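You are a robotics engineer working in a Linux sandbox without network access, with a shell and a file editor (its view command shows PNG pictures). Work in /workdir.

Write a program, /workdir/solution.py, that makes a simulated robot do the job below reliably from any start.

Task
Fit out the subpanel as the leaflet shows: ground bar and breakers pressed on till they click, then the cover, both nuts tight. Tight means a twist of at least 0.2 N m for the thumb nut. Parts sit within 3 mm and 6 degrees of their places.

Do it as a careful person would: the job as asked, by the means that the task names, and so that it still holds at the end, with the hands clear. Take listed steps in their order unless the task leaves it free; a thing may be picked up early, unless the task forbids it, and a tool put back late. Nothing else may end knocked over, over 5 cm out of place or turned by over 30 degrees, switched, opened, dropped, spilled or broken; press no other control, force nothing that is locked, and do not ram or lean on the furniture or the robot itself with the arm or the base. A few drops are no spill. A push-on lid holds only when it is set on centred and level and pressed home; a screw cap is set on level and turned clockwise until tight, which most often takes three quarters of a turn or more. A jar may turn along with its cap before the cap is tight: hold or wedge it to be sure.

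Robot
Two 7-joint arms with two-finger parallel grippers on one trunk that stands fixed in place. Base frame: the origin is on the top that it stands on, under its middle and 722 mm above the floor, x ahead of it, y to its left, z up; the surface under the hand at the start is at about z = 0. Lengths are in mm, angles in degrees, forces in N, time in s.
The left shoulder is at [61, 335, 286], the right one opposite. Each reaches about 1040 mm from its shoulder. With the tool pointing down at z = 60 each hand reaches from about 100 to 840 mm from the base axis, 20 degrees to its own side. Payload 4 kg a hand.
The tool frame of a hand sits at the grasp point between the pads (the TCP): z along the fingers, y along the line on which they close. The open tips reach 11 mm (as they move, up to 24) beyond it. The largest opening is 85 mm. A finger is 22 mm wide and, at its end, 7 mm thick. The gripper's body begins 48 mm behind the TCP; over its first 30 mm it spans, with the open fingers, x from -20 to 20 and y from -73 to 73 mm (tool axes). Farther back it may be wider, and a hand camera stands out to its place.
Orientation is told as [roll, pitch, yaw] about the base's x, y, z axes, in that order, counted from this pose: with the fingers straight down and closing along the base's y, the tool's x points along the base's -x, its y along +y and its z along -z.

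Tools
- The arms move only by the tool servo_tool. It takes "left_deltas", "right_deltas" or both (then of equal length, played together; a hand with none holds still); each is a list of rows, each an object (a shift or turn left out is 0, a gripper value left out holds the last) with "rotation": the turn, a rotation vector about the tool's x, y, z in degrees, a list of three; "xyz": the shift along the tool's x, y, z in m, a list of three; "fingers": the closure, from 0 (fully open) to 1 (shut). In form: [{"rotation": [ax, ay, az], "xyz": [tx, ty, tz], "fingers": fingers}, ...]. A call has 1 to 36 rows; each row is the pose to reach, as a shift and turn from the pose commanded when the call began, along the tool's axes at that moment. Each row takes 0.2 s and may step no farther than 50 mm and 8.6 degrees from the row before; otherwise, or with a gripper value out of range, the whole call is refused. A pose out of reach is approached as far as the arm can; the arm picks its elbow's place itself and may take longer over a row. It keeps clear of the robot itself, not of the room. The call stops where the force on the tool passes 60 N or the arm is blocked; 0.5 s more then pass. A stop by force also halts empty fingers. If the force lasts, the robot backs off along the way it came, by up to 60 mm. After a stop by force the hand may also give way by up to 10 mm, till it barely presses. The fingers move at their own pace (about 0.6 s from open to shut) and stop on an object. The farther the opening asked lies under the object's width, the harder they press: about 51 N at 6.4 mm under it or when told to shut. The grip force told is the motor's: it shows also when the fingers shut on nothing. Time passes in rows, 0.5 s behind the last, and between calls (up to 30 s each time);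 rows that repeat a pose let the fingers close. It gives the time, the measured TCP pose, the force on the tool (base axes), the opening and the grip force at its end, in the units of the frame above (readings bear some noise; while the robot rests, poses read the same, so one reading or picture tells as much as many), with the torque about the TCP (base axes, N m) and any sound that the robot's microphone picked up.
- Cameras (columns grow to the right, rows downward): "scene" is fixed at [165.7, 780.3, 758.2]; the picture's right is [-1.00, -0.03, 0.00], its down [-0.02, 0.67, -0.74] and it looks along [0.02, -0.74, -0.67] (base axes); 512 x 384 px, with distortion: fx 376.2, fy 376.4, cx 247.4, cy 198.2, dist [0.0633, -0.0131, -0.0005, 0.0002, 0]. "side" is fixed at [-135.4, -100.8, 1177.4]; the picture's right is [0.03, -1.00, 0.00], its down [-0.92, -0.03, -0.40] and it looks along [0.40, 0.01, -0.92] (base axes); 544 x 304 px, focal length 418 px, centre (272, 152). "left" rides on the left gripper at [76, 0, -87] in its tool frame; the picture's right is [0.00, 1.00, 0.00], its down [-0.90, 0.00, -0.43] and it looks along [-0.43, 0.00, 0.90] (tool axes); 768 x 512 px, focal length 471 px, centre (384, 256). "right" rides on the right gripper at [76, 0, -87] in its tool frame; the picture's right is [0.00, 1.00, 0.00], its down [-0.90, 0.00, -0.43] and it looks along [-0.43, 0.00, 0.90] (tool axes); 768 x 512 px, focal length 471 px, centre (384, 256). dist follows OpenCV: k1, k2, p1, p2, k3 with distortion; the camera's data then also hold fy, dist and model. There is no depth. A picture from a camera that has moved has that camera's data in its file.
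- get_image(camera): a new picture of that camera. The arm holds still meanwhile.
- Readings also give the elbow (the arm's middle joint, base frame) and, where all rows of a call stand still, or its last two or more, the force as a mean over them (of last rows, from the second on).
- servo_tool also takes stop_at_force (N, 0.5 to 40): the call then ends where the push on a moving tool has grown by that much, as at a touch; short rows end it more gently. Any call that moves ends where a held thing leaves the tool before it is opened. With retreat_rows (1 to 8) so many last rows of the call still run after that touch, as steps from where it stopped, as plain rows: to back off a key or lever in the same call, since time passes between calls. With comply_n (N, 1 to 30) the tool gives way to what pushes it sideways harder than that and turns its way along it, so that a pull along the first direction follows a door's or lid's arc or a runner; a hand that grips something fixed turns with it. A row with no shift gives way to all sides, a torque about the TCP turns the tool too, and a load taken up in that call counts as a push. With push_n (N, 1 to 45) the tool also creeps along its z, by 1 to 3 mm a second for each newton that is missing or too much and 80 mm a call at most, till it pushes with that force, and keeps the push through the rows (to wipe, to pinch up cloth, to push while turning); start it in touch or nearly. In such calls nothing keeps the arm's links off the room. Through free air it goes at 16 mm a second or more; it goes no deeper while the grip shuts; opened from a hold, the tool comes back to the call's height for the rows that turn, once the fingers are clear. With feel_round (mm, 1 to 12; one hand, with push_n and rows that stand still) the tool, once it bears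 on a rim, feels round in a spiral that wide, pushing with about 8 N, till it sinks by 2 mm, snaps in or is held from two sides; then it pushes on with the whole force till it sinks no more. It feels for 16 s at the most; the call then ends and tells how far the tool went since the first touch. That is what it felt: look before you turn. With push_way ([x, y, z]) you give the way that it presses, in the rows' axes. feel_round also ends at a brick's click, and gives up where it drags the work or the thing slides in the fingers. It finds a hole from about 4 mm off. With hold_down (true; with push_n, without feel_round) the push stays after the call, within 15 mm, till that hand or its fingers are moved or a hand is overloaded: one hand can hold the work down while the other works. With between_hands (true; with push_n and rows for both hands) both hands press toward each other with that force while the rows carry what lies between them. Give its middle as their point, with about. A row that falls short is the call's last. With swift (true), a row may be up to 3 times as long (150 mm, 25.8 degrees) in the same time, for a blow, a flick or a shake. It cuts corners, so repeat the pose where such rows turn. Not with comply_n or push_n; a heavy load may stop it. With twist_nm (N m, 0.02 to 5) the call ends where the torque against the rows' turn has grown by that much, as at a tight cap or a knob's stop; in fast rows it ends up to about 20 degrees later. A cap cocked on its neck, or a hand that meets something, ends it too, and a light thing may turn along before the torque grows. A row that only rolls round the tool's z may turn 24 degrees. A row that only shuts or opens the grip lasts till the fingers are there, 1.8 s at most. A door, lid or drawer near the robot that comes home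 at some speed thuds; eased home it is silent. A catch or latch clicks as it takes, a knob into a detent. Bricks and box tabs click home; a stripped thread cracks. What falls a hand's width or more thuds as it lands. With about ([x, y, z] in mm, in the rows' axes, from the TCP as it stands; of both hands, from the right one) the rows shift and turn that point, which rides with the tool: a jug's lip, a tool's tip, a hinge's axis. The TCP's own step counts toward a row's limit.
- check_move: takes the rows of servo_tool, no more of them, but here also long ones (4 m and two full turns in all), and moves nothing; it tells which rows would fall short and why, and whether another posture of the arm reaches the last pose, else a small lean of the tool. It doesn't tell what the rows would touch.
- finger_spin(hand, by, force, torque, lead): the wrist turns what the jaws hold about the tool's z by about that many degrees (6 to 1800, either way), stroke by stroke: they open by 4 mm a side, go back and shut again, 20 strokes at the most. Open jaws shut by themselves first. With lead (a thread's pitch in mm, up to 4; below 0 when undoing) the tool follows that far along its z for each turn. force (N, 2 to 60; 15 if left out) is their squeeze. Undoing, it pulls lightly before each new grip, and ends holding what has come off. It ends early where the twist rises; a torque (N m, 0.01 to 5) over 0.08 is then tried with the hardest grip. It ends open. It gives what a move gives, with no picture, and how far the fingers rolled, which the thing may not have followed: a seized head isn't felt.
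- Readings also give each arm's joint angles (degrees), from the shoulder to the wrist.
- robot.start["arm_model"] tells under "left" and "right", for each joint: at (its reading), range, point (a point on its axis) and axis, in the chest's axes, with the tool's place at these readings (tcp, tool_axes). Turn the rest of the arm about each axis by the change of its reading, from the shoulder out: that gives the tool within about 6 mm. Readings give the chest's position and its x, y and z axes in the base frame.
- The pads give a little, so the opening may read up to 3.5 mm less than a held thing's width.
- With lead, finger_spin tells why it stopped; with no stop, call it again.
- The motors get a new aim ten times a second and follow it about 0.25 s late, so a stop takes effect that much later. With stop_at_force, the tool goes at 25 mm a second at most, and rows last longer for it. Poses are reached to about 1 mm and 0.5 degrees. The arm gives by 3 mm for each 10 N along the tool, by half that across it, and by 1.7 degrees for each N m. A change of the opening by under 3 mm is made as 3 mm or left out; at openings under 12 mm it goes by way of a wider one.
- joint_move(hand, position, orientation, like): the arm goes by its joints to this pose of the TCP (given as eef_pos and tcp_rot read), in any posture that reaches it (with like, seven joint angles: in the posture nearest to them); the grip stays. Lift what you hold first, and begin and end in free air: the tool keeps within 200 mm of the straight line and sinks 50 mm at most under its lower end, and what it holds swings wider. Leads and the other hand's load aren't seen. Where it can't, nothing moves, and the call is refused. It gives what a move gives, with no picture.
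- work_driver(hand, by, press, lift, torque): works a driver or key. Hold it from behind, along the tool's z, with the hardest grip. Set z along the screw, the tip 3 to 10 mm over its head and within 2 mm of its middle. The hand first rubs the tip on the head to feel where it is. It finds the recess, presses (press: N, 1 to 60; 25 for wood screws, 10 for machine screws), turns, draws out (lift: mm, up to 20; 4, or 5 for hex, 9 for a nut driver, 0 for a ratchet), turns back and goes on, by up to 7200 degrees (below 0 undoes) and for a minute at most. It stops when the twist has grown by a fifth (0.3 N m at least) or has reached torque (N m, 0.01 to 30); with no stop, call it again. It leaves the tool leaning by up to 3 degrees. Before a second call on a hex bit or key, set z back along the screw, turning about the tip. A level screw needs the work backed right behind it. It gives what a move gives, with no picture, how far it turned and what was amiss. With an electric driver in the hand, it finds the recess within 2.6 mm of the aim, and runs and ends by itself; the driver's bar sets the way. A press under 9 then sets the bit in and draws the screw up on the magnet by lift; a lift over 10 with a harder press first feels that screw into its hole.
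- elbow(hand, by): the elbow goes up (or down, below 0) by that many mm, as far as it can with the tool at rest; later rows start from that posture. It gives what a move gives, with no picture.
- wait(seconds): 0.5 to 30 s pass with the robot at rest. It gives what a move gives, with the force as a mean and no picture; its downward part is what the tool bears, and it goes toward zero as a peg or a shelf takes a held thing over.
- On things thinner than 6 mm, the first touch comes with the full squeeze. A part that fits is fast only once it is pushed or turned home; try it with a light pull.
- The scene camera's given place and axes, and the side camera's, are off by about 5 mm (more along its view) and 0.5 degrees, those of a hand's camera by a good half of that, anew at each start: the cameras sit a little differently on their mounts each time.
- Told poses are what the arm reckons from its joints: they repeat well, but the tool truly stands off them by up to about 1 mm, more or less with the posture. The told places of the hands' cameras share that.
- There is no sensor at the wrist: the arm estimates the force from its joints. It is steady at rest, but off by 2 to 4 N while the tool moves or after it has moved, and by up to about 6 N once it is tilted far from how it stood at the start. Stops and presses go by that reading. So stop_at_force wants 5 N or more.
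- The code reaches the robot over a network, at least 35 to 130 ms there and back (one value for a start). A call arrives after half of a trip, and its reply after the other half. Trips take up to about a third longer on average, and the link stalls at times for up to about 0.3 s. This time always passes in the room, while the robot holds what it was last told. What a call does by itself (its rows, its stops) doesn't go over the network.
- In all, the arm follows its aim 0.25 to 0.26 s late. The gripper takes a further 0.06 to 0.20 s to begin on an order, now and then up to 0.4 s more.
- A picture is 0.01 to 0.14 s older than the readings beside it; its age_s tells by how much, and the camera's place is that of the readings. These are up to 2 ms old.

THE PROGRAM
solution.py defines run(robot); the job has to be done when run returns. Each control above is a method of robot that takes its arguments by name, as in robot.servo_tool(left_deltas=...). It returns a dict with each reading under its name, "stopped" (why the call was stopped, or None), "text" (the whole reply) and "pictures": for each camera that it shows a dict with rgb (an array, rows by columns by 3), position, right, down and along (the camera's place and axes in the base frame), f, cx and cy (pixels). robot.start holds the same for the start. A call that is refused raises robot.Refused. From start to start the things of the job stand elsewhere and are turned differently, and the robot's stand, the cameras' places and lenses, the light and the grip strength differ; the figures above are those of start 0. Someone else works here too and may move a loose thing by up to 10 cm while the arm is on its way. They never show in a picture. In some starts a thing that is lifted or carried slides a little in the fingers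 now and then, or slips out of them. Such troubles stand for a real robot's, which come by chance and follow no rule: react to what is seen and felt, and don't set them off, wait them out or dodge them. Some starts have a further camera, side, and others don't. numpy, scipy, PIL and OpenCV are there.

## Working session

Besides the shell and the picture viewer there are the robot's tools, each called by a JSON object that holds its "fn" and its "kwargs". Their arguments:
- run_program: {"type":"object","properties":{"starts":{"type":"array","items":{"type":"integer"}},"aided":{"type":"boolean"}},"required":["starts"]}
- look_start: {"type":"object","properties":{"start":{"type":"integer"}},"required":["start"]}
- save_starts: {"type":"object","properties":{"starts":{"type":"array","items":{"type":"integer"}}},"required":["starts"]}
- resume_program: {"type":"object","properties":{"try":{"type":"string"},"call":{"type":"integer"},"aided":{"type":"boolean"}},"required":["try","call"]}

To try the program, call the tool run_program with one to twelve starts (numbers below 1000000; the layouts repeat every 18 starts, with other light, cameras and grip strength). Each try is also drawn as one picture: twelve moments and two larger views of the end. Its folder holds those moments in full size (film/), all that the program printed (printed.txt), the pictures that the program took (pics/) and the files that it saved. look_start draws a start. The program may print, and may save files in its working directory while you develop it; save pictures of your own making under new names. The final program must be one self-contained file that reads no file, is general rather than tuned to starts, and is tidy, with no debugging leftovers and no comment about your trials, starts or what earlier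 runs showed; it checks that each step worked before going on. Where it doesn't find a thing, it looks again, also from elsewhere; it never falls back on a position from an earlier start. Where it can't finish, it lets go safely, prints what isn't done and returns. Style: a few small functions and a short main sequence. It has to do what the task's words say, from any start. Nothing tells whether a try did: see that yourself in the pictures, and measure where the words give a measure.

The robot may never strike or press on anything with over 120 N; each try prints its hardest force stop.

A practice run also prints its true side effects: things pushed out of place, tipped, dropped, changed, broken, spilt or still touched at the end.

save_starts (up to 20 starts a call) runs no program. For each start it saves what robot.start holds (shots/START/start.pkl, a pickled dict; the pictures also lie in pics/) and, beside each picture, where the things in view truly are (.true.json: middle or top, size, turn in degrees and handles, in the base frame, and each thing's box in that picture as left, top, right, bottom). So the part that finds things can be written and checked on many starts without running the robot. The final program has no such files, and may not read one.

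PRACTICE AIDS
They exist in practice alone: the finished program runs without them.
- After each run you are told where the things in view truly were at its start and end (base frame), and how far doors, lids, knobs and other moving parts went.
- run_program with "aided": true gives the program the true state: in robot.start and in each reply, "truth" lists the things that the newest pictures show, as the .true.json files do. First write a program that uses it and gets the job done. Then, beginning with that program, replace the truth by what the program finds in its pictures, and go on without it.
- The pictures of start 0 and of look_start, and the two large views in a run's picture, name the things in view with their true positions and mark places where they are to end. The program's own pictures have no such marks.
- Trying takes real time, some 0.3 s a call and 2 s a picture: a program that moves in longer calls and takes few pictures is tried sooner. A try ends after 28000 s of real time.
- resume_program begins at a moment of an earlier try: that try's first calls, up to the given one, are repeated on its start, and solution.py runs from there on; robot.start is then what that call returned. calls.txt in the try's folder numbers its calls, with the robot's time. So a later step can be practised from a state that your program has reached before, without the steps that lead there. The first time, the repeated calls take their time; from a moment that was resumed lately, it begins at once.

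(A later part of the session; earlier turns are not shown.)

```bash
cd /workdir; cat src/d_vision.py src/e_kinds.py src/f_hand.py
```

```text
# ---------------------------------------------------------------- seeing

# Log brightness against the bench nearby, log red/green and log green/blue.
SHADES = {'wood': (0, .16, .29), 'dark': (-.8, .02, .05), 'grey': (0, .01, .05),
          'red': (-.4, .85, .14), 'green': (-.35, -.57, .48), 'blue': (-.25, -.35, -.41),
          'paper': (.35, .06, .12), 'steel': (.3, .01, .05), 'hole': (-1.4, .05, .08),
          'black': (-1.1, .02, .05), 'rim': (.25, .01, .05)}
WOOD, BLACK, DARK, GREY, RED, GREEN, BLUE = range(7)
# How well a pixel with each label suits a surface of each colour.
SUITS = {'wood': (1, .3, .3, .4, .4, .4, .4), 'dark': (0, 1, 1, .4, .3, .3, .3),
         'black': (0, 1, .6, .2, .6, .6, .6), 'grey': (0, .2, .8, 1, 0, 0, 0),
         'paper': (0, .5, .6, 1, .3, .3, .3), 'steel': (.8, .5, .7, 1, 0, 0, 0),
         'red': (0, 0, 0, .3, 1, 0, 0), 'green': (0, 0, 0, .3, 0, 1, 0), 'blue': (0, 0, 0, .3, 0, 0, 1)}
CELL = 8


def shades_of(rgb):
    """The picture in the terms of SHADES, levelled on the wood in it."""
    log = np.log(cv2.GaussianBlur(rgb.astype(np.float32), (0, 0), .7) + 12)
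    shades = np.dstack([log.mean(2), -np.diff(log)])
    coarse = cv2.resize(shades, None, fx=1 / CELL, fy=1 / CELL, interpolation=cv2.INTER_AREA)
    wood = (norm(coarse[..., 1:] - SHADES['wood'][1:]) < .11) & (coarse[..., 0] > 4.2)
    typical = np.median(coarse[wood], 0) if wood.mean() > .03 else np.add(SHADES['wood'], (4.85, 0, 0))
    excess, share = (cv2.GaussianBlur(layer.astype(np.float32), (0, 0), 7)
                     for layer in (wood * (coarse[..., 0] - typical[0]), wood))
    shades[..., 0] -= cv2.resize(excess / (share + .03), rgb.shape[1::-1])
    return (shades - typical + SHADES['wood']).astype(np.float32)


def labels_of(shades):
    bright, redness, warmth = cv2.split(shades)
    woody = redness + warmth > .29
    return np.select([redness - .5 * warmth > .38, warmth - 1.5 * redness > .6, redness + warmth < -.3,
                      bright < -.85, bright < np.where(woody, -.7, -.4), woody],
                     [RED, GREEN, BLUE, BLACK, DARK, WOOD], GREY).astype(np.uint8)


def tones_of(shades):
    """Shades on a linear scale, on which a blurred edge stays in its place."""
    tones = shades * np.float32(2)
    tones[..., 0] = 1
    return tones * np.exp(shades[..., :1])


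class Model(Body):
    """A body with what it takes to match it in pictures."""

    def __init__(self, solids):
        super().__init__(solids)
        self.colours = np.array([colour for _, colour in solids] + ['wood'])
        self.tones = tones_of(np.array([SHADES[colour] for colour in self.colours]))
        self.corners = np.vstack([rings.reshape(-1, 3) for rings, _ in solids])
        self.low, self.high = self.corners.min(0), self.corners.max(0)
        self.middle = (self.low + self.high) / 2
        self.points, self.directions = edge_points(solids, lambda length: 1 + length ** .5 / 2.5)

    def seen(self, view, place, pixels):
        """The depth and the solid at these pixels; the solid is -1 beside the model."""
        camera = inv(place) @ view.place
        depth, solid = self.cast(camera[:3, 3], view.rays(pixels) @ camera[:3, :3].T)
        return depth, np.where(np.isfinite(depth), solid, -1)


class View:
    """A picture of a hand camera, and how deep it is clear of the solids in the way."""

    def __init__(self, picture, hand, in_the_way):
        self.hand = hand
        self.told = frame(squared(np.c_[picture['right'], picture['down'], picture['along']]),
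                          picture['position'])
        self.focal, self.centre = picture['f'], np.array([picture['cx'], picture['cy']]) - .5
        shades = shades_of(picture['rgb'])
        self.tones, self.labels = tones_of(shades), labels_of(shades)
        self.size = np.array(self.labels.shape[::-1])
        self.clear = np.full(self.size[::-1] // CELL, 1e4, np.float32)
        self.clear = self.behind(in_the_way).clear

    @property
    def place(self):
        return self.told @ self.hand.mount

    def rays(self, pixels):
        return np.c_[(pixels - self.centre) / self.focal, np.ones(len(pixels))]

    def project(self, points, mount=np.eye(4)):
        local = at(inv(self.place @ mount), points)
        return local[:, :2] / np.maximum(local[:, 2:], 1) * self.focal + self.centre, local[:, 2]

    def at_height(self, pixels, height):
        rays, origin = self.rays(pixels) @ self.place[:3, :3].T, self.place[:3, 3]
        return origin + rays * (height - origin[2]) / np.minimum(rays[:, 2:], -1e-3)

    def behind(self, solids):
        """The same view with more solids in the way."""
        if not solids:
            return self
        cells = np.indices(self.clear.shape)[::-1].reshape(2, -1).T
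        rays = self.rays((cells + .5) * CELL) @ self.place[:3, :3].T
        depth = Body(solids).cast(self.place[:3, 3], rays)[0].reshape(self.clear.shape)
        view = copy(self)
        view.clear = np.minimum(self.clear, cv2.erode(depth.astype(np.float32), np.ones((3, 3))))
        return view

    def shows(self, pixels, depth):
        column, row = np.moveaxis(np.clip(pixels, 0, self.size - 1).astype(int) // CELL, -1, 0)
        inside = ((pixels > 3) & (pixels < self.size - 4)).all(-1)
        return inside & (depth > 20) & (self.clear[row, column] > depth - 12)

    def label_at(self, pixels):
        column, row = np.moveaxis(np.clip(pixels + .5, 0, self.size - 1).astype(int), -1, 0)
        return self.labels[row, column]

    def blobs(self, labels, least, most):
        """Middles of the patches with these labels whose area on the bench lies between the limits."""
        mask = cv2.morphologyEx(np.isin(self.labels, labels).astype(np.uint8), cv2.MORPH_CLOSE, np.ones((7, 7)))
        mask = cv2.morphologyEx(mask, cv2.MORPH_OPEN, np.ones((3, 3)))
        _, _, stats, middles = cv2.connectedComponentsWithStats(mask)
        depth = self.project(self.at_height(middles[1:], 10))[1]
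        area = stats[1:, cv2.CC_STAT_AREA] * (depth / self.focal) ** 2
        return middles[1:][(area > least) & (area < most) & (depth < 1100) & self.shows(middles[1:], depth - 50)]


def overlap(view, model, place, play=0):
    """How well the model's colours suit the picture, and the place, shifted by up to `play` cells."""
    corners, depth = view.project(at(place, model.corners))
    low, high = corners.min(0), corners.max(0)
    cell = np.sqrt(np.prod(high - low)) / 22
    if depth.min() < 30 or not 0.5 < cell < 60:
        return 0, place
    grid = np.stack(np.meshgrid(*map(np.arange, low - 1.5 * cell, high + 2 * cell, [cell] * 2)), 2)
    hit, solid = model.seen(view, place, grid.reshape(-1, 2))
    near = cv2.dilate((solid >= 0).reshape(grid.shape[:2]).astype(np.uint8), np.ones((4, 4))).ravel() > 0
    shifts = np.array(list(product(range(-play, play + 1), repeat=2))) * cell
    pixels = grid.reshape(-1, 2)[near] + shifts[:, None]
    shown = view.shows(pixels, np.minimum(hit[near], depth.mean()))
    labels, colours = view.label_at(pixels), model.colours[solid[near]]
    scores = []
    for colour in set(colours) & set(SUITS):
        chosen = colours == colour
        suited = np.array(SUITS[colour])[labels[:, chosen]]
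        scores.append(np.where(shown[:, chosen], suited, .6).mean(1))
    scores = np.mean(scores, 0)
    middle = at(place, [model.middle])
    shift = view.at_height(view.project(middle)[0] + shifts[scores.argmax()], middle[0, 2]) - middle
    return scores.max(), pose(*shift[0]) @ place


def bare(view, model, place):
    """Whether the picture shows the bench where the model's solid colours should be."""
    corners = view.project(at(place, model.corners))[0]
    pixels = np.array(list(product(*np.linspace(corners.min(0), corners.max(0), 30).T)))
    depth, solid = model.seen(view, place, pixels)
    inside = (solid >= 0) & (model.colours[solid] != 'steel')
    wood = view.shows(pixels, depth) & (view.label_at(pixels) == WOOD)
    return wood[inside].sum() > .45 * inside.sum()


def outline(view, model, place):
    """Edge points that cleanly part two colours here: index, pixel, normal, contrast, share in sight."""
    pixels, depth = view.project(at(place, model.points))
    along = view.project(at(place, model.points + model.directions))[0] - pixels
    normals = unit(along[:, ::-1] * [-1, 1] + 1e-9)
    index = np.flatnonzero((model.seen(view, place, pixels)[0] > depth - 1)
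                           & (norm(along) * depth > .3 * view.focal))
    tones = [model.tones[model.seen(view, place, (pixels + side * normals)[index])[1]]
             for side in (-.4, .4, -2, 2)]
    contrast, wider = tones[1] - tones[0], tones[3] - tones[2]
    clean = norm(wider - contrast) < .5 * norm(contrast)
    chosen = clean & view.shows(pixels[index], depth[index])
    index = index[chosen]
    return index, pixels[index], normals[index], contrast[chosen], len(index) / max(clean.sum(), 1)


def find_edges(view, model, place, reach):
    """Follows the outline's normals to the picture's edges: model points, pixels, normals, count sought."""
    index, pixels, normals, contrast, _ = outline(view, model, place)
    if not len(index):
        return model.points[index], pixels, normals, 0
    offsets = np.arange(-reach - 2, reach + 2.1, .5)
    lines = (pixels[:, None] + offsets[:, None] * normals[:, None]).astype(np.float32)
    profile = cv2.remap(view.tones, lines, None, cv2.INTER_LINEAR, borderMode=cv2.BORDER_REPLICATE)
    profile = (profile * unit(contrast)[:, None]).sum(2)
    rise, offsets = profile[:, 4:] - profile[:, :-4], offsets[3:-3]
    before, here, after = rise[:, :-2], rise[:, 1:-1], rise[:, 2:]
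    peaks = here * (here >= np.maximum(before, after))
    best = np.arange(len(index)), (peaks * np.exp(-.5 * (offsets / reach) ** 2)).argmax(1)
    found = offsets[best[1]] + .25 * ((before - after) / np.minimum(before - 2 * here + after, -1e-6))[best]
    good = peaks[best] > .03 + .08 * norm(contrast)
    return model.points[index[good]], (pixels + found[:, None] * normals)[good], normals[good], len(index)


def fit(views, model, place, spread, pivot=None, reaches=(6, 4, 2), mount_spread=0):
    """Moves the model onto the pictures' edges; `spread` is the doubt in each of the pivot's six ways.

    Returns its place, the share of its outline that was met and a correction of the camera's mount.
    """
    pivot = pose(*at(place, model.middle)) if pivot is None else pivot
    scale = np.r_[spread, np.broadcast_to(mount_spread, 6)].astype(float)
    free = np.flatnonzero(scale)

    def frames(values):
        step = np.zeros(12)
        step[free] = values * scale[free]
        return pivot @ screw(step[:6]) @ inv(pivot) @ place, screw(step[6:])

    def misses(values):
        moved, mount = frames(values)
        return np.concatenate([((view.project(at(moved, points), mount)[0] - pixels) * normals).sum(1)
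                               for view, (points, pixels, normals, _) in zip(views, edges)])

    def costs(values, soft):
        scaled = misses(values) / soft
        return np.r_[soft * np.sign(scaled) * np.sqrt(np.log1p(scaled ** 2)), values]

    values = np.zeros(len(free))
    for reach in reaches:
        moved, mount = frames(values)
        edges = [find_edges(view, model, view.place @ inv(view.place @ mount) @ moved, reach) for view in views]
        values = least_squares(costs, values, args=[reach / 3], max_nfev=8).x
    near = .9 + .4 * views[0].focal / norm(views[0].place[:3, 3] - pivot[:3, 3])
    met = (np.abs(misses(values)) < near).sum() / (sum(edge[3] for edge in edges) + 10)
    return frames(values)[0], met, frames(values)[1]

# ---------------------------------------------------------------- finding and gripping each sort of thing

ALL_ROUND = range(-165, 181, 15)


class Grasp:
    """A way to hold a thing: the tool's pose in the thing's frame, and the width between the pads."""

    def __init__(self, tool, width, lean=0):
        self.tool, self.width, self.lean = tool, width, lean
        self.opening = min(width + 16, FULL_OPEN)

    def suits(self, place):
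        """Whether it comes from above, with the pads side by side, at a thing in this place."""
        _, closing, way = place[2, :3] @ self.tool[:3, :3]
        return way < -.47 and abs(closing) < .2


def grasps(solids, centre, room, closing, width, leans=ALL_ROUND):
    """Grasps through a centre, as deep as the palm and the room for the fingertips around it allow."""
    corners = np.vstack([rings.reshape(-1, 3) for rings, _ in solids]) - centre
    body, pads, found = Body(solids), skin_points(fingers(width + 6)[:2], 4), []
    for lean, sign in product(leans, (1, -1)):
        way = turn(closing, lean) @ (Y if closing[2] else -Z)
        ahead = np.abs(way) > .1
        spare = np.subtract(room, 11 * np.abs(np.cross(closing, way)))[ahead] / np.abs(way[ahead])
        depth = min(*spare, 52 + (corners @ way).min(), 12)
        axes = np.c_[sign * np.cross(closing, way), sign * closing, way]
        found.append(Grasp(frame(axes, centre + (depth - tip_reach(width)) * way), width, abs(lean)))
    return [grasp for grasp in found if body.distance(at(grasp.tool, pads)).min() > 0]


class Kind:
    """A sort of thing: its shape, the ways it rests, and the patch of colour that gives it away."""

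    def __init__(self, name, solids, rests, labels, areas, anchor, hull=None, yaws=24,
                 spread=(8, 8, 0, 0, 0, 10)):
        self.name, self.model, self.hull = name, Model(solids), hull or solids[:3]
        self.labels, self.areas, self.anchor, self.spread = labels, areas, anchor, spread
        self.yaws = np.arange(yaws) * 360 / yaws
        self.skin = skin_points(self.hull, 30)
        self.rests = [self.raised(pose(pitch=pitch, roll=roll) @ pose(*-self.model.middle), 0)
                      for pitch, roll in rests]
        self.fitting, self.carrying = [], []

    def raised(self, place, height):
        """The place shifted so that the thing's lowest point is at this height."""
        return pose(z=height - at(place, self.model.corners)[:, 2].min()) @ place

    def match(self, view, guess):
        """A guess refined in the view, and how well it matches there, from 0 to 1."""
        place, met, _ = fit([view], self.model, guess, self.spread, reaches=(10, 5, 2))
        return place, met * overlap(view, self.model, place)[0]

    def find_at(self, view, pixel):
        """The place that best explains a patch of this kind's colour, and how well."""
        guesses = []
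        for rest, yaw in product(self.rests, self.yaws):
            place = pose(yaw=yaw) @ rest
            anchor = at(place, self.anchor)
            place = pose(*view.at_height(pixel[None], anchor[2])[0] - anchor) @ place
            guesses.append(overlap(view, self.model, place, play=2))
        guesses.sort(key=lambda guess: -guess[0])
        guesses = [overlap(view, self.model, place, play=3) for _, place in guesses[:5]]
        matches = [self.match(view, place) for score, place in guesses if score > .68]
        return max(matches, key=lambda match: match[1], default=(None, 0))


def breaker_kind(name, colour, label):
    solids = breaker(colour)
    kind = Kind(name, solids, [(0, 0), (90, 0), (-90, 0), (0, 90), (0, -90)], [label], (40, 2200), (0, -6.5, 68))
    half = kind.model.high[0]
    kind.fitting = grasps(solids, (0, 0, 56), (99, 99, 7), Y, 42, (0, 8, -8))
    for closing, width in ((Y, 72), (X, 2 * half)):
        kind.carrying += grasps(solids, (0, 0, 26), (half - 3, 33, 23), closing, width)
    for shoulder in (-35, 35):
        kind.carrying += grasps(solids, (0, shoulder, 24), (half - 3, 11, 99), Z, 48)
    return kind


def bar_kind():
    solids = bar()
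    kind = Kind('ground bar', solids, [(0, 0), (90, 0), (-90, 0), (0, 96), (0, -96), (0, 180)],
                [GREEN], (100, 4500), (0, 0, 6))
    kind.fitting = grasps(solids, (0, 0, 27), (57, 99, 4), Y, 12, (0, 8, -8))
    kind.carrying = (grasps(solids, (0, 0, 22), (57, 99, 7), Y, 12)
                     + grasps(solids, (0, 0, 16), (57, 5, 99), Z, 32))
    return kind


def nut_kind():
    solids = nut()
    kind = Kind('thumb nut', solids, [(0, 0), (90, 0), (0, 180)], [BLACK, DARK], (350, 1400), (0, 0, 10),
                [block(13, 13, (0, 17))], 4)
    for closing in turn(Z, range(0, 180, 30)) @ Y:
        kind.fitting += grasps(solids, (0, 0, 10.5), (99, 99, 5.5), closing, 26, (0, 5, -5, 10, -10))
        kind.carrying += grasps(solids, (0, 0, 10.5), (10, 10, 7.5), closing, 26)
    return kind


def cover_kind():
    solids = cover()
    kind = Kind('cover', solids, [(0, 0)], [GREEN, RED, BLUE], (1500, 6000), (0, 36.5, -10),
                [block(145, 85, (0, 2)), solids[-1]], 72, (8, 8, 8, 4, 4, 4))
    kind.fitting = grasps(solids[-1:], (0, 12.5, 15), (99, 99, 10), Y, 12, (0, 15, -15))
    for closing, width in ((Y, 12), (X, 59)):
        kind.carrying += grasps(solids[-1:], (0, 12.5, 15), (99, 99, 10), closing, width, range(-50, 51, 10))
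    return kind


BREAKERS = {'green': breaker_kind('40 A breaker', 'green', GREEN),
            'red': breaker_kind('20 A breaker', 'red', RED),
            'blue': breaker_kind('15 A breaker', 'blue', BLUE)}
BAR, NUT, COVER = bar_kind(), nut_kind(), cover_kind()
BOX = Kind('box', box(), [(0, 0)], [BLACK], (7000, 35000), (0, -26, 15), [block(145, 85, (0, 66))], 60)


def find_leaflet(views, box_place):
    """The leaflet's place behind the box: where its board hides the bench and its surround does not."""
    xs, ys = np.linspace(-195, 195, 7), np.linspace(15, 280, 6)
    board = at(LEAFLET_BOARD, [(x, y, 0) for x, y in product(xs, ys)])
    surround = np.vstack([at(LEAFLET_BOARD, [(x, y, 0) for x, y in product((-250, -225, 225, 250), ys[:4])]),
                          list(product(xs, (-110, -130), [0]))])
    points, woody = np.vstack([board, surround]), np.arange(len(board) + len(surround)) >= len(board)
    best, dice = np.array([0, 370, 0.]), np.random.default_rng(0)
    for scale in (1, .4, .15, .06):
        tries = best + dice.normal(0, scale * np.array([150, 80, 10]), (1200, 3))
        places = [box_place @ pose(x, y, 0, yaw) for x, y, yaw in tries]
        spread, votes = np.vstack([at(place, points) for place in places]), 0
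        for view in views:
            pixels, depth = view.project(spread)
            agrees = (view.label_at(pixels) == WOOD) == np.tile(woody, len(tries))
            votes = votes + np.where(agrees, 1, -2) * view.shows(pixels, depth)
        winner = votes.reshape(len(tries), -1).sum(1).argmax()
        best = tries[winner]
    return places[winner]


def find_top(views):
    """Corners of an area that is surely bench: the hull of the largest patch that all views show as wood."""
    grid = np.stack(np.meshgrid(np.arange(-300, 1200, 6), np.arange(-1000, 1000, 6), [0.]), 3)[:, :, 0]
    wood, other = False, False
    for view in views:
        pixels, depth = view.project(grid.reshape(-1, 3))
        shown, woody = view.shows(pixels, depth) & (depth < 900), view.label_at(pixels) == WOOD
        wood, other = wood | shown & woody, other | shown & ~woody
    mask = cv2.erode((wood & ~other).reshape(grid.shape[:2]).astype(np.uint8), np.ones((3, 3)))
    _, patches, stats, _ = cv2.connectedComponentsWithStats(mask)
    largest = patches == 1 + stats[1:, cv2.CC_STAT_AREA].argmax()
    return cv2.convexHull(np.float32(grid[largest][:, :2]))[:, 0]

# ---------------------------------------------------------------- moving a hand

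HOVER = 105                                 # height of a carried thing's underside


class Hand:
    """One arm with its gripper and its camera."""

    def __init__(self, robot, side, readings):
        self.robot, self.side, self.readings = robot, side, readings
        self.arm = Arm(robot.start['arm_model'][side], robot.start['chest position'])
        self.aim = self.pose
        self.mount = np.eye(4)              # the camera's true place against its told one
        self.box = None                     # the box's place as this arm reckons it
        self.held = None                    # the thing in the fingers, placed in the tool's frame
        self.clicked = False

    @property
    def pose(self):
        roll, pitch, yaw = self.readings[self.side + '_tcp_rot']
        return pose(*self.readings[self.side + '_eef_pos'], yaw, pitch, roll) @ DOWN

    @property
    def angles(self):
        return np.array(self.readings[self.side + '_joint angles'], float)

    @property
    def width(self):
        return float(np.clip(self.readings[self.side + '_width'], 0, FULL_OPEN))

    @property
    def push(self):
        return self.readings[self.side + '_contact_force'][2]

    def grasp(self):
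        """The grasp as it truly is."""
        return Grasp(inv(self.held.place), self.width)

    def solids(self):
        return self.arm.links(self.angles) + placed(PALM + fingers(self.width), self.pose)

    def call(self, control, **arguments):
        try:
            reply = getattr(self.robot, control)(**arguments)
        except self.robot.Refused as refusal:
            raise Setback(f'{control} was refused: {refusal}') from None
        self.readings.update(reply)
        self.clicked |= bool(re.search('heard.*(snap|click)', reply['text']))
        return reply

    def open(self, width):
        closure = float(np.clip(1 - width / FULL_OPEN, 0, 1))
        self.call('servo_tool', **{self.side + '_deltas': [{'fingers': closure}] * 2})

    def slide(self, target, stride=20, **options):
        """Moves the tool in a straight line, by so many mm a row."""
        start, step = self.aim, step_between(self.aim, target)
        count = int(min(36, max(norm(step[:3]) / stride, norm(step[3:]) / 5) + 1))
        rows = [{'xyz': (part[:3] / 1000).tolist(), 'rotation': part[3:].tolist()}
                for part in np.linspace(0, step, count + 1)[1:]]
        reply = self.call('servo_tool', **{self.side + '_deltas': rows}, **options)
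        self.aim = target
        if reply['stopped'] and "on the row's line" in reply['stopped']:
            gone = step_between(start, self.pose)
            self.aim = start @ screw(step * np.clip(gone @ step / (step @ step + 1e-9), 0, 1))
        elif reply['stopped']:
            self.aim = self.pose
        return reply

    def reach(self, target, **options):
        """A straight move that has to arrive."""
        stopped = self.slide(target, **options)['stopped']
        if stopped or norm(step_between(self.pose, target)) > 6:
            raise Setback(f'the {self.side} hand did not arrive: {stopped or "it fell short"}')

    def rise(self):
        """Goes straight up till the fingers and what they hold are clear of the bench's things."""
        solids = placed(fingers(self.width) + (self.held.solids() if self.held else []), self.pose)
        lowest = min(rings[..., 2].min() for rings, _ in solids)
        if lowest < HOVER - 5:
            self.slide(pose(z=HOVER - lowest) @ self.pose, stride=10)

    def settle(self, target):
        """Takes out what the held thing lags sideways behind the place aimed at."""
        for _ in range(4):
            lag = (target - self.pose @ self.held.place)[:2, 3]
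            if not .3 < norm(lag) < 5:
                return
            self.slide(pose(*.8 * lag) @ self.aim)

    def travel(self, stops):
        """Moves by the joints through the stops, in pieces short enough to be taken straight."""
        for start, end in zip(stops, stops[1:]):
            for angles in np.linspace(start, end, int(np.abs(end - start).max() / 55) + 2)[1:]:
                target = self.arm.tool_pose(angles)
                rpy = Rotation.from_matrix((target @ DOWN)[:3, :3]).as_euler('xyz', degrees=True)
                reply = self.call('joint_move', hand=self.side, position=target[:3, 3].tolist(),
                                  orientation=rpy.tolist(), like=angles.tolist())
                self.aim = self.pose if reply['stopped'] else target
                if reply['stopped']:
                    raise Setback(f'the {self.side} arm was stopped: {reply["stopped"]}')

    def strain(self, angles):
        """How awkward each row of joint angles is."""
        return np.abs(angles[:, [0, 2, 4]]) @ [.5, .7, .4] + 3 * np.maximum(15 - self.arm.leeway(angles), 0)

    def effort(self, angles):
        """A rank for rows of joint angles: a short way there, and an easy posture."""
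        way = np.abs(angles - self.angles)
        return .4 * way.max(1) + .1 * way.sum(1) + self.strain(angles)
```

```bash
cd /workdir; cat src/g_bench.py src/h_plan.py
```

```text
# ---------------------------------------------------------------- knowing the bench

NEAR_ROOM = np.array([(x, side * y) for x, y in ((540, 252), (312, 480), (-300, 480)) for side in (-1, 1)])
SURVEY = [(330, 130), (680, 160), (380, 520), (60, 560), (40, 140)]     # mirrored for the right hand
ROUND_BOX = [((100, 30), 400, 90), ((-90, -30), 250, 180), ((-100, 30), 400, 270), ((90, -30), 250, 0)]
FAIR_MATCH, GOOD_MATCH, SURE_MATCH = .42, .52, .62


class Thing:
    def __init__(self, kind, place, score=1.):
        self.kind, self.place, self.score = kind, place, score

    @property
    def middle(self):
        return at(self.place, self.kind.model.middle)

    def solids(self):
        return placed(self.kind.hull, self.place)


def solids_of(things):
    return [solid for thing in things for solid in thing.solids()]


def walls_round(points, yaws):
    """Walls, facing these ways, round points on the bench."""
    return [block(((points @ pose(yaw=yaw)[:2, 0]).max(), 3000), 3000, 3000, place=pose(yaw=yaw)) for yaw in yaws]


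def camera_tools(target, distance, lean):
    """Tool poses from which the camera looks at the target, leaning by so much."""
    return [pose(*target, yaw=bearing, pitch=lean) @ pose(z=distance) @ DOWN @ pose(yaw=roll) @ inv(CAMERA)
            for bearing, roll in product(range(0, 360, 30), (0, 90, 180, 270) if lean else (0,))]


class Bench:
    """The two hands, and what they have seen."""

    def __init__(self, robot, parts):
        readings = dict(robot.start)
        self.hands = [Hand(robot, side, readings) for side in ('left', 'right')]
        self.wanted = list(parts)           # the kinds of the parts that are not fitted yet
        self.loose, self.fixed, self.leaflet = [], [], []
        self.top = None                     # corners of the bench top
        self.walls = walls_round(NEAR_ROOM, range(0, 360, 45))
        self.clues = []                     # points near which parts went missing
        self.rest = []                      # the room that the cover's rest may take
        self.shunned = Counter()            # added cost of grasps that went wrong
        self.box = None

    def other(self, hand):
        return self.hands[hand is self.hands[0]]

    def spots(self, margin, spacing=30):
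        """A grid of points on the bench top, so far from its edges."""
        grid = product(range(-90, 1000, spacing), range(-810, 900, spacing))
        return np.array([(x, y, 8.) for x, y in grid if cv2.pointPolygonTest(self.top, (x, y), True) > margin])

    def obstacles(self, without=None):
        things = [thing for thing in self.loose + self.fixed if thing is not without]
        return MAST + self.walls + self.leaflet + solids_of(things)

    def space(self, hand):
        """The room for long moves, which keep well above the bench."""
        floor = block(3000, 3000, 290 if self.box is None else 55)
        obstacles = self.obstacles() + self.other(hand).solids() + [floor]
        return Space(hand.arm, obstacles, hand.width, hand.held.solids() if hand.held else ())

    def go(self, hand, postures):
        """Moves the arm to the easiest of these postures to which there is a way."""
        space = self.space(hand)
        for posture in postures[np.argsort(hand.effort(postures))][:3]:
            stops = space.route(hand.angles, posture)
            if stops:
                return hand.travel(stops)
        raise Setback(f'the {hand.side} arm found no free way')

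    def park(self, hand):
        if np.abs(hand.angles - REST_POSTURE)[:6].max() > 15:
            self.go(hand, np.r_[REST_POSTURE[:6], np.clip(hand.angles[6], -120, 120)][None])

    def picture(self, hand):
        picture = hand.call('get_image', camera=hand.side)['pictures'][hand.side]
        in_the_way = MAST + self.other(hand).solids() + hand.arm.links(hand.angles)[:3]
        return View(picture, hand, in_the_way + placed(fingers(hand.width), hand.pose))

    def view_of(self, hand, target, distance, heading=None):
        """A picture of the target, with the camera standing out toward the heading; or None."""
        self.park(self.other(hand))
        space = self.space(hand)
        for lean in (0, 15, 30, 42):
            tools = [tool for tool in camera_tools(target, distance / np.cos(np.radians(lean)), lean)
                     if tool[2, 2] < -.4 and (heading is None or at(pose(yaw=-heading), tool[:3, 0])[0] > .6)]
            postures = np.vstack([np.zeros((0, 7))] + [hand.arm.postures(tool) for tool in tools])
            if len(postures) and (room := space.room(postures)).max() > 10:
                with suppress(Setback):
                    self.go(hand, postures[room > 10])
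                    return self.picture(hand)
        return None

    def recognise(self, view):
        """Brings the loose things up to date: checks those known, looks for others, returns those seen."""
        view = view.behind(self.leaflet + solids_of(self.fixed))
        seen = [thing for thing in list(self.loose) if self.confirm(view, thing)]
        view = view.behind(solids_of(thing for thing in seen if thing.score > SURE_MATCH))
        for kind in dict.fromkeys(self.wanted):
            for pixel in view.blobs(kind.labels, *kind.areas):
                place, score = kind.find_at(view, pixel)
                if score > GOOD_MATCH and outline(view, kind.model, place)[4] > .55:
                    seen.append(self.admit(Thing(kind, place, score), seen))
        return [thing for thing in self.loose if thing in seen]

    def confirm(self, view, thing):
        """Refines a known thing's place if the view shows it; forgets it if the view shows bare bench."""
        kind = thing.kind
        if outline(view, kind.model, thing.place)[4] > .3:
            view = view.behind(solids_of(other for other in self.loose if other is not thing))
            if outline(view, kind.model, thing.place)[4] > .55:
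                place, score = kind.match(view, thing.place)
                if score > FAIR_MATCH:
                    thing.place, thing.score = place, score
                    return True
            if bare(view, kind.model, thing.place):
                self.lose(thing)
        return False

    def lose(self, thing):
        self.loose.remove(thing)
        self.clues.append(thing.middle)

    def admit(self, new, seen):
        """Takes in a thing just found, unless a better match lies there; returns it as it is kept."""
        rivals = [thing for thing in self.loose if norm(thing.middle - new.middle) < 35]
        if any(new.score < min(thing.score, 1 if thing in seen else SURE_MATCH) + .05 for thing in rivals):
            return None
        kept = next((thing for thing in rivals if thing.kind is new.kind), new)
        kept.place, kept.score = new.place, new.score
        self.loose = [thing for thing in self.loose if thing not in rivals] + [kept]
        if new.kind is COVER and not self.rest:
            self.rest = [peg(*new.middle[:2], 250, (0, 30))]
        return kept

    def missing(self):
        return list(Counter(self.wanted) - Counter(thing.kind for thing in self.loose))

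    def search(self, everywhere):
        """Looks for the parts that are missing: where they last were, then all over."""
        clues, self.clues = self.clues[::-1], []
        stations = [(clue, heading) for heading in (None, 0, 120, 240) for clue in clues[:3]]
        if everywhere:
            spots = sorted(self.spots(0, 230), key=lambda spot: norm(spot - self.box[:3, 3]))
            stations += [(spot, None) for spot in spots]
        for target, heading in stations:
            if not self.missing():
                return
            for hand in sorted(self.hands, key=lambda hand: abs(norm(hand.arm.shoulder - target) - 500)):
                if view := self.view_of(hand, target, 400, heading):
                    self.recognise(view)
                    break

    def survey(self):
        """Looks over the bench from high up, and finds the box, the leaflet and the parts."""
        for hand in self.hands:
            hand.reach(pose(z=max(0, 400 - hand.pose[2, 3])) @ hand.pose)
        views, boxes = [], []
        for heading in (None, 90, 270):
            for (hand, side), (x, y) in product(zip(self.hands, (1, -1)), SURVEY):
                if view := self.view_of(hand, (x, side * y, 0), 520, heading):
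                    views.append(view)
                    boxes += [BOX.find_at(view, pixel) for pixel in view.blobs(BOX.labels, *BOX.areas)]
            self.box, score = max(boxes, key=lambda match: match[1], default=(None, 0))
            if score > GOOD_MATCH:
                break
            self.box = None
        else:
            raise Setback('the box was not found')
        self.fixed.append(Thing(BOX, self.box))
        self.top = find_top(views)
        yaw = np.degrees(np.arctan2(self.box[1, 0], self.box[0, 0]))
        self.walls = walls_round(np.vstack([NEAR_ROOM, self.top]), yaw + np.arange(0, 360, 90))
        self.leaflet = placed(LEAFLET, find_leaflet([view.behind(solids_of(self.fixed)) for view in views], self.box))
        views = [view for hand in self.hands for view in self.calibrate(hand)] + views
        for view in views[::-1]:
            self.recognise(view)

    def calibrate(self, hand):
        """Measures the camera's mount and the box together, from pictures all round the box."""
        views = []
        for swing in (0, 45, 90):
            for (x, y), distance, heading in ROUND_BOX:
                if view := self.view_of(hand, at(self.box, (x, y, 30)), distance + swing / 2, heading + swing):
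                    views.append(view)
            if len(views) > 2:
                hand.box, met, mount = fit([view.behind(self.leaflet) for view in views], BOX.model, self.box,
                                           (5, 5, .3, .05, .05, 1), None, (16, 10, 6, 4, 2, 2), (3, 3, 3, .3, .3, .3))
                if met > SURE_MATCH:
                    hand.mount = mount
                    self.box = self.fixed[0].place = hand.box
                    return views
        raise Setback(f'the {hand.side} camera could not measure the box')

# ---------------------------------------------------------------- planning how to get a part to its seat

class Site:
    """A place of a thing, and the grasps that come at it from above there."""

    def __init__(self, kind, place, choice, seat=False):
        self.place, self.seat = place, seat
        self.above = kind.raised(place, HOVER)
        self.grasps = [grasp for grasp in choice if grasp.suits(place)]

    def moved(self, shift):
        site = copy(self)
        site.place, site.above = shift @ self.place, shift @ self.above
        return site

    def tools(self, grasp):
        """The tool's poses: gripping, lifted with the thing, and drawn back without it."""
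        gripping, lifted = self.place @ grasp.tool, self.above @ grasp.tool
        back = (.6 * (gripping[2, 3] - lifted[2, 3])) * gripping[:2, 2]
        return gripping, lifted, pose(*back) @ lifted


def levelled(place):
    """The place turned the least so that the thing's most upright axis stands plumb."""
    axis = np.abs(place[2, :3]).argmax()
    tilt = np.cross(place[:3, axis] * np.sign(place[2, axis]), Z)
    return frame(Rotation.from_rotvec(tilt).as_matrix() @ place[:3, :3], place[:3, 3])


def site_of(thing):
    """The site of a loose thing; the bar, which lies aslant, is taken as if it lay level."""
    kind, place = thing.kind, thing.place
    if kind is BAR:
        place = levelled(place @ pose(*kind.model.middle)) @ pose(*-kind.model.middle)
    return Site(kind, place, kind.fitting + kind.carrying)


class Planner:
    """Finds the next move of one thing toward its seat, by way of stops on the bench if need be."""

    def __init__(self, bench, thing, seats):
        self.bench, self.thing, self.kind = bench, thing, thing.kind
        self.seats = [Site(self.kind, seat, self.kind.fitting, True) for seat in seats]
        self.around = Body(bench.obstacles(thing) + bench.rest + [hand.arm.foot for hand in bench.hands])
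        self.stops = [self.stops_for(rest) for rest in self.kind.rests]
        self.space, self.option, self.solvable = map(cache, (self.space, self.option, self.solvable))

    def stops_for(self, rest):
        """Free places on the bench at which the thing can rest this way up, the handiest first."""
        site, skin = site_of(Thing(self.kind, rest)), at(rest, self.kind.skin)
        radius = norm(skin[:, :2]).max()
        spots = self.bench.spots(radius + 40)
        room = self.around.distance(spots) - radius
        reach = np.array([norm((spots - hand.arm.shoulder)[:, :2]) for hand in self.bench.hands])
        rank = np.abs(reach - 450).clip(80).sum(0) / 2 + norm(spots - self.thing.middle) / 5 - 3 * room.clip(None, 80)
        chosen = []
        for spot in spots[np.argsort(rank)[:300]]:
            if len(chosen) < 8 and all(norm(spot - other) > 100 for other in chosen):
                chosen.append(spot)
        shifts = [pose(x, y, yaw=yaw) for x, y, _ in chosen for yaw in (0, 90, 180, 270, 45, 135, 225, 315)]
        return [site.moved(shift) for shift in shifts if self.around.distance(at(shift, skin)).min() > 20]

    def space(self, hand, opening):
        parked = self.bench.other(hand).arm.links(REST_POSTURE)
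        return Space(hand.arm, self.bench.obstacles(self.thing) + parked, opening)

    def option(self, hand, site, grasp):
        """What it costs to use the grasp at the site (or inf), and the postures lifted and drawn back."""
        space, tools = self.space(hand, grasp.opening), site.tools(grasp)
        postures = hand.arm.postures(tools[0])
        if len(postures):
            room = space.hand_room(tools[site.seat:])
            arm_room, ends = space.arm_room(postures), []
            good = (arm_room > 5) & (room.min() > (-10 if site.seat else 0))
            for tool in tools[1:]:
                angles, reached = hand.arm.follow(postures, tool)
                ends.append(angles)
                good &= reached & (np.abs(angles - postures).max(1) < 45)
                if good.any():
                    arm_room = np.minimum(arm_room, space.arm_room(angles))
                    good &= arm_room > 5
            if good.any():
                lean = np.degrees(np.arccos(np.clip(-tools[0][2, 2], -1, 1)))
                cost = (hand.strain(postures) + 2 * np.maximum(50 - arm_room, 0))[good].min()
                cost += lean ** 2 / 40 + 8 * max(0, 6 - room.min())
                return cost + self.bench.shunned[hand, grasp], ends[0][good], ends[1][good]
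        return np.inf, None, None

    def moves(self, site, stops_left, lean):
        """Yields cost, hand, grasp and end of the moves from the site that lead on to the seat."""
        for ends in self.stops if stops_left else [self.seats]:
            shared = [grasp for grasp in site.grasps if ends and grasp in ends[0].grasps
                      and (stops_left or grasp.lean <= lean)]
            for end in ends if shared else ():
                if not stops_left or self.solvable(end, stops_left - 1, lean):
                    for hand, grasp in product(self.bench.hands, shared):
                        first, second = (site, end) if stops_left else (end, site)
                        if (cost := self.option(hand, first, grasp)[0]) < np.inf:
                            if (cost := cost + self.option(hand, second, grasp)[0]) < np.inf:
                                yield cost, hand, grasp, end

    def solvable(self, site, stops_left, lean):
        return next(self.moves(site, stops_left, lean), None)

    def next_move(self, stops):
        """The best of the first moves found with so many stops, fitting as upright as the reach allows."""
        for lean in sorted({grasp.lean for grasp in self.kind.fitting}):
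            if any(self.option(hand, seat, grasp)[0] < np.inf for hand in self.bench.hands
                   for seat in self.seats for grasp in seat.grasps if grasp.lean == lean):
                site, moves = site_of(self.thing), []
                for cost, hand, grasp, end in islice(self.moves(site, stops, lean), 30):
                    cost += self.solvable(end, stops - 1, lean)[0] if stops else 0
                    moves.append((cost, hand, grasp, site, end))
                return min(moves, key=lambda move: move[0], default=None)
        return None
```

```bash
cd /workdir; cat src/i_job.py src/z_dev.py src/y_modes.py; cat rp.py ed.py lg.sh
```

```text
# ---------------------------------------------------------------- handling a part

NUDGES = [(0, 0), (0, 0), (1.2, 0), (-1.2, 0), (0, 1.2), (0, -1.2)]


def look_at_held(bench, hand):
    """Measures how the thing sits in the fingers, in which it can slide and swing."""
    view, held, tool = bench.picture(hand), hand.held, hand.pose
    model, slips = held.kind.model, (3, 1, 3, 2, 5, 2)
    fits = [fit([view], model, tool @ held.place, slips, tool, (14, 8, 4, 3))]
    if fits[0][1] < .6:
        fits += [fit([view], model, tool @ pose(x, 0, z, pitch=swing) @ held.place, slips, tool, (20, 12, 6, 3))
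                 for x, z, swing in product((-5, 0, 5), (0, 7), (-12, 0, 12))]
    place, met, _ = max(fits, key=lambda found: found[1])
    if met < .35:
        raise Setback(f'the {held.kind.name} cannot be made out in the fingers')
    held.place = inv(tool) @ place


def pick(bench, hand, thing, grasp, postures):
    """Takes the thing after a last look from above it, and lifts it."""
    planned, kind = thing.place, thing.kind
    bench.park(bench.other(hand))
    hand.open(grasp.opening)
    bench.go(hand, postures)
    if thing not in bench.recognise(bench.picture(hand)) and thing in bench.loose:
        view = bench.view_of(hand, thing.middle, 330)
        if view and thing not in bench.recognise(view) and thing in bench.loose:
            bench.lose(thing)
        bench.go(hand, postures)
    if thing not in bench.loose or norm(step_between(planned, thing.place)) > 20:
        raise Setback(f'the {kind.name} does not lie as expected')
    gripping, lifted, back = tools = site_of(thing).tools(grasp)
    if Space(hand.arm, bench.obstacles(thing), grasp.opening).hand_room(tools).min() < -2:
        raise Setback(f'there is no room to take the {kind.name} this way')
    hand.reach(back)
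    hand.reach(gripping, stride=5, stop_at_force=10)
    hand.open(0)
    if abs(hand.width - grasp.width) > 4.5:
        hand.open(grasp.opening)
        raise Setback(f'the fingers missed the {kind.name}')
    bench.loose.remove(thing)
    hand.held = Thing(kind, inv(hand.pose) @ thing.place)
    hand.reach(lifted, stride=12)
    look_at_held(bench, hand)


def lower(hand, place, pauses=()):
    """Lowers the held thing to the place, till it bears; returns how far above it it stopped."""
    tool = place @ inv(hand.held.place)
    hand.reach(pose(z=hand.pose[2, 3] - tool[2, 3]) @ tool)
    height = hand.aim[2, 3] - tool[2, 3]
    for pause in [pause for pause in pauses if pause < height] + [-3]:
        if hand.slide(pose(z=pause - height) @ hand.aim, stride=4 if pause > 0 else 2, stop_at_force=8)['stopped']:
            break
        height = pause
        if pause > 0:
            hand.settle(place)
    if hand.width < 4:
        raise Setback(f'the {hand.held.kind.name} slipped out')
    return hand.pose[2, 3] - tool[2, 3]


def draw_back(hand, place):
    """Takes the empty hand away from the thing that it has left at this place."""
    site, grasp = Site(hand.held.kind, place, []), hand.grasp()
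    hand.held = None
    hand.slide(site.tools(grasp)[2], stride=10)


def let_go(hand, spare):
    hand.slide(pose(z=hand.pose[2, 3] - hand.aim[2, 3]) @ hand.aim)
    place = hand.pose @ hand.held.place
    hand.open(hand.width + spare)
    draw_back(hand, place)


def set_down(bench, hand, place):
    look_at_held(bench, hand)
    if lower(hand, place, (12,)) > 5:
        bench.rest.append(peg(*place[:2, 3], 60, (0, 30)))
        raise Setback('something is in the way on the bench')
    bench.loose.append(Thing(hand.held.kind, place))
    let_go(hand, 16)


def insert(bench, hand, seat, proud):
    """Brings the held part down onto its seat, or to so many mm above it; tries again if it catches."""
    start = hand.pose
    hand.clicked = False
    for nudge in NUDGES:
        look_at_held(bench, hand)
        if lower(hand, seat @ pose(*nudge), (52, 19)) < proud:
            return
        hand.reach(pose(z=start[2, 3] - hand.aim[2, 3]) @ hand.aim)
    raise Setback(f'the {hand.held.kind.name} does not go into its place')


def press_home(bench, hand, seat):
    insert(bench, hand, seat, 5)
    for _ in range(10):
        if hand.clicked or hand.push > 48:
            break
        hand.slide(pose(z=-2.5) @ hand.aim, stride=1.5)
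    if not hand.clicked:
        raise Setback(f'the {hand.held.kind.name} did not click')
    let_go(hand, 8)


def lay_on(bench, hand, seat):
    insert(bench, hand, seat, 2)
    let_go(hand, 16)


def screw_on(bench, hand, seat):
    insert(bench, hand, seat, 8)
    for _ in range(6):
        stopped = hand.call('finger_spin', hand=hand.side, by=720, force=15, torque=.3, lead=1)['stopped']
        hand.aim = hand.pose
        if stopped:
            break
    place = hand.pose @ hand.held.place
    draw_back(hand, place)
    if 'rose to the torque' not in (stopped or '') or place[2, 3] > seat[2, 3] + 2.5:
        raise Setback(f'the thumb nut did not come tight: {stopped}')


# ---------------------------------------------------------------- the job

STEPS = ([(BAR, [pose(0, 50, 2.5, yaw) for yaw in (0, 180)], press_home)]
         + [(BREAKERS[colour], [pose(np.mean(slot_span(slot)), -26, 16)], press_home)
            for slot, colour in SLOT_COLOURS.items()]
         + [(COVER, [pose(z=66)], lay_on)]
         + [(NUT, [pose(side * STUD_X, 0, 68)], screw_on) for side in (-1, 1)])


def choose(bench, kind, seats):
    """The planner of the handiest part of this kind, and its next move."""
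    planners = [Planner(bench, thing, [bench.box @ seat for seat in seats])
                for thing in bench.loose if thing.kind is kind]
    for stops in range(4):
        for planner in sorted(planners, key=lambda planner: norm(planner.thing.middle - bench.box[:3, 3])):
            if move := planner.next_move(stops):
                return planner, move
    raise Setback(f'no {kind.name} can be reached' if planners else f'no {kind.name} is to be seen')


def advance(bench, kind, seats, fasten):
    """Takes a part one move on toward its seat; tells whether it is now fitted."""
    bench.search(everywhere=all(thing.kind is not kind for thing in bench.loose))
    planner, (_, hand, grasp, site, end) = choose(bench, kind, seats)
    bench.shunned[hand, grasp] += 60
    pick(bench, hand, planner.thing, grasp, planner.option(hand, site, grasp)[2])
    cost, postures, _ = planner.option(hand, end, hand.grasp())
    if cost == np.inf:
        raise Setback(f'the {kind.name} sits askew in the fingers')
    bench.go(hand, postures)
    if end.seat:
        seat = hand.box @ inv(bench.box) @ end.place
        fasten(bench, hand, seat)
        bench.fixed.append(Thing(kind, seat))
        bench.wanted.remove(kind)
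    else:
        set_down(bench, hand, end.place)
    bench.shunned[hand, grasp] -= 60
    return end.seat


def put_aside(bench, hand):
    """Sets the held thing down wherever it can rest."""
    planner = Planner(bench, Thing(hand.held.kind, hand.pose @ hand.held.place), [])
    grasp = hand.grasp()
    for site in [site for sites in planner.stops for site in sites if grasp.suits(site.place)]:
        cost, postures, _ = planner.option(hand, site, grasp)
        if cost < np.inf:
            bench.go(hand, postures)
            lower(hand, site.place)
            bench.clues.append(site.place[:3, 3])
            return let_go(hand, 16)
    raise Setback(f'there is no place to put the {hand.held.kind.name} down')


def recover(bench):
    """Gets both hands empty and up in free air."""
    for hand in bench.hands * 3:
        with suppress(Setback):
            if hand.held and hand.width < 4:
                bench.clues.append(hand.pose[:3, 3] * [1, 1, 0])
                hand.held = None
            hand.rise()
            if hand.held:
                put_aside(bench, hand)


def install(bench, kind, seats, fasten):
    for _ in range(12):
        try:
            if advance(bench, kind, seats, fasten):
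                return
        except Setback as setback:
            print(f'Setback: {setback}.')
            recover(bench)
    raise Setback(f'the {kind.name} could not be fitted')


def run(robot):
    bench = Bench(robot, [kind for kind, _, _ in STEPS])
    try:
        bench.survey()
        bench.search(everywhere=True)
        for step in STEPS:
            install(bench, *step)
        print('The subpanel is fitted out.')
    except Setback as setback:
        recover(bench)
        print(f'Stopped: {setback}. Not fitted: {", ".join(kind.name for kind in bench.wanted)}.')


# ================================================================ DEV HOOKS
import warnings as _w; _w.simplefilter('ignore')
import os as _os, pickle as _pk, time as _tm, traceback as _tb, builtins as _bi
_L = open('log.txt', 'w'); _S = dict(n=0, call=0, t=0, cpu=_tm.process_time())
np.set_printoptions(suppress=True, linewidth=200)
def log(*a):
    _bi.print(f"{_S['t']:6.0f} c{_S['call']}", *[np.round(x, 2).tolist() if isinstance(x, (np.ndarray, float, np.floating)) else x for x in a], file=_L, flush=True)
def print(*a):
    log('PRINT', *a)
    if 'Setback:' not in a[0]: _bi.print(*a, _S['t'])
    else:
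        _S['sb'] = _S.get('sb', 0) + 1
        if _S['sb'] >= MAX_SETBACKS: raise _Abort('setbacks')
class _Abort(Exception): pass
MAX_SETBACKS, MAX_TIME = 8, 2200
try: START = int(_os.getcwd().split('start')[-1].split('_')[0])
except ValueError: START = 0
def _six(P): return np.r_[P[:3, 3], Rotation.from_matrix(P[:3, :3]).as_euler('xyz', degrees=True)].round(1)
_call = Hand.call
def call(self, control, **k):
    try: r = _call(self, control, **k)
    except Setback as e: log('   REFUSED', self.side, str(e)[:200]); _S['call'] += 1; raise
    _S['t'] = self.readings['time_s']; _S['call'] += 1
    if _S['t'] > MAX_TIME: raise _Abort('time')
    if control != 'get_image':
        extra = [l for l in r['text'].split('\n') if 'heard' in l or 'reach' in l or 'roll' in l]
        log('   ', control[:5], self.side[0], _six(self.pose @ DOWN), 'F', np.array(self.readings[self.side + '_contact_force']), 'w', self.width,
            {a: b for a, b in k.items() if a in ('stop_at_force',)} or '', (r['stopped'] or '')[:170], str(extra)[:300] if extra else '')
    return r
Hand.call = call
_picture = Bench.picture
def picture(self, hand):
    v = _picture(self, hand); _S['n'] += 1
    _pk.dump(dict(side=hand.side, readings={k: x for k, x in hand.readings.items() if k not in ('pictures', 'truth', 'arm_model')}, mount=hand.mount, box=self.box, hbox=hand.box,
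                  held=hand.held and (hand.held.kind.name, hand.held.place), leaflet=self.leaflet, loose=[(t.kind.name, t.place, t.score) for t in self.loose],
                  fixed=[(t.kind.name, t.place) for t in self.fixed]), open(f"st{_S['n']:03d}.pkl", 'wb'))
    log('  pic', _S['n'], hand.side); return v
Bench.picture = picture
_recognise = Bench.recognise
def recognise(self, view):
    old = {t: t.place for t in self.loose}; r = _recognise(self, view)
    log('  seen', *[f'{t.kind.name[:4]} {t.score:.2f} d{norm(step_between(old[t], t.place)[:3]):.1f};' for t in r if t in old],
        *[f'NEW {t.kind.name[:4]} {t.score:.2f} {t.middle.round()};' for t in self.loose if t not in old], *[f'GONE {t.kind.name[:4]} {t.middle.round()};' for t in old if t not in self.loose])
    return r
Bench.recognise = recognise
_fit = fit
def fit(*a, **k):
    r = _fit(*a, **k); _S['met'] = max(r[1], _S.get('met', 0)); return r
_calibrate = Bench.calibrate
def calibrate(self, hand):
    _S['met'] = 0; r = _calibrate(self, hand); log('CALIB', hand.side, _six(hand.box), 'mount', step_between(np.eye(4), hand.mount), _S['met'], len(r)); return r
Bench.calibrate = calibrate
_held = look_at_held
def look_at_held(bench, hand):
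    old = hand.held.place; _S['met'] = 0
    try: _held(bench, hand)
    finally: log('  HELD', hand.held.kind.name[:4], 'met', _S['met'], 'moved', step_between(np.eye(4), hand.held.place @ inv(old)).round(1))
_choose = choose
def choose(bench, kind, seats):
    t = _tm.process_time(); P, m = r = _choose(bench, kind, seats); c, h, g, a, b = m
    ln = lambda S: int(np.degrees(np.arccos(min(1, -(S.place @ g.tool)[2, 2]))) + .5)
    log('PLAN', kind.name, h.side, f'w{g.width:.0f} lean {ln(a)}/{ln(b)} cost {c:.0f}', _six(a.place), '->', 'SEAT' if b.seat else '', _six(b.place), f'cpu {_tm.process_time() - t:.0f}'); return r
_lower = lower
def lower(hand, place, *a):
    r = _lower(hand, place, *a); log('  LOWER', hand.held.kind.name[:4], 'gap', r, 'off', step_between(place, hand.pose @ hand.held.place).round(1)); return r
_run = run
def run(robot):
    try: _run(robot)
    except _Abort as e: log('ABORT', str(e)); _bi.print('abort', e)
    except Exception: log(_tb.format_exc()); _bi.print(_tb.format_exc()[-600:])
    log('END cpu', _tm.process_time() - _S['cpu'])

# dev: which steps are tried, by start number
_mode = START // 18 % 4
MAX_TIME = 1100
_install = install
def install(bench, kind, seats, fasten):
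    skip = {0: False, 1: kind is BAR, 2: kind not in (COVER, NUT), 3: kind in (BAR, BREAKERS['green'])}[_mode]
    if not skip: _install(bench, kind, seats, fasten)
"""Replay helper: state + view for picture n of a run."""
import pickle,glob,json,numpy as np,cv2,os,re
import lib as L
from data import draw,FakeRobot,PAL
np.set_printoptions(suppress=True,linewidth=200,precision=2)
K={k.name:k for k in [*L.BREAKERS.values(),L.BAR,L.NUT,L.COVER,L.BOX]}
def six(P): return np.r_[P[:3,3],L.Rotation.from_matrix(P[:3,:3]).as_euler('xyz',degrees=True)].round(1)
class Run:
    def __init__(s,name):
        s.dir=glob.glob(f'/workdir/runs/{name}')[0]; s.start=int(s.dir.split('start')[-1].split('_')[0])
        s.pics=[f for f in sorted(glob.glob(s.dir+'/pics/*.png'),key=lambda f:int(os.path.basename(f).split('_')[0])) if not os.path.basename(f).startswith('000')]
        s.robot=FakeRobot(s.start)
        s.bench=L.Bench(s.robot,[k for k,_,_ in L.STEPS])
    def state(s,n): return pickle.load(open(f'{s.dir}/st{n:03d}.pkl','rb'))
    def view(s,n):
        st=s.state(n); b=s.bench; b.hands[0].readings.update(st['readings'])
        h=[h for h in b.hands if h.side==st['side']][0]; h.mount=st['mount']; h.box=st['hbox']; b.box=st['box']; b.leaflet=st['leaflet']
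        b.loose=[L.Thing(K[n_],p,sc) for n_,p,sc in st['loose']]; b.fixed=[L.Thing(K[n_],p) for n_,p in st['fixed']]
        h.held=st['held'] and L.Thing(K[st['held'][0]],st['held'][1])
        f=s.pics[n-1]; assert st['side'] in f,(f,st['side'])
        pic=dict(st['cam']) if 'cam' in st else json.load(open(f[:-3]+'json')); pic['rgb']=cv2.imread(f)[...,::-1].copy()
        v=L.View(pic,h,L.MAST+b.other(h).solids()+h.arm.links(h.angles)[:3]+L.placed(L.fingers(h.width),h.pose)); v.rgb=pic['rgb']; v.file=f
        return v
def with_room(r):
    _,_,r.bench.top,r.bench.walls,r.bench.rest,_=pickle.load(open(f'/workdir/sv/sv{r.start%18}.pkl','rb')); return r
def P6(x): return L.frame(L.Rotation.from_euler('xyz',x[3:],degrees=True).as_matrix(),x[:3])
def sub(f,a,b):
    f='/workdir/src/'+[g for g in sorted(__import__('os').listdir('/workdir/src')) if g.startswith(f)][0]
    s=open(f).read(); assert s.count(a)==1,(f,a,s.count(a)); open(f,'w').write(s.replace(a,b))
def between(f,a,b,new):
    """replace from the start of a up to (not including) b; b=None -> end of file"""
    f='/workdir/src/'+[g for g in sorted(__import__('os').listdir('/workdir/src')) if g.startswith(f)][0]
    s=open(f).read(); assert s.count(a)==1,(f,a,s.count(a)); i=s.index(a); j=len(s) if b is None else s.index(b,i+1)
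    open(f,'w').write(s[:i]+new+s[j:])
# lg.sh RUN_START FROM TO : log lines by call number
awk -v a=$2 -v b=$3 '{c=substr($2,2)+0; if(c>=a&&c<=b)print}' runs/$1/log.txt | sed "s/{'stop_at_force': /{/; s/the force on the tool changed by as much as was asked.*got/FORCE/; s/; the commanded pose is now the measured one//; s/, / /g; s/  */ /g" | cut -c1-${4:-170}
```

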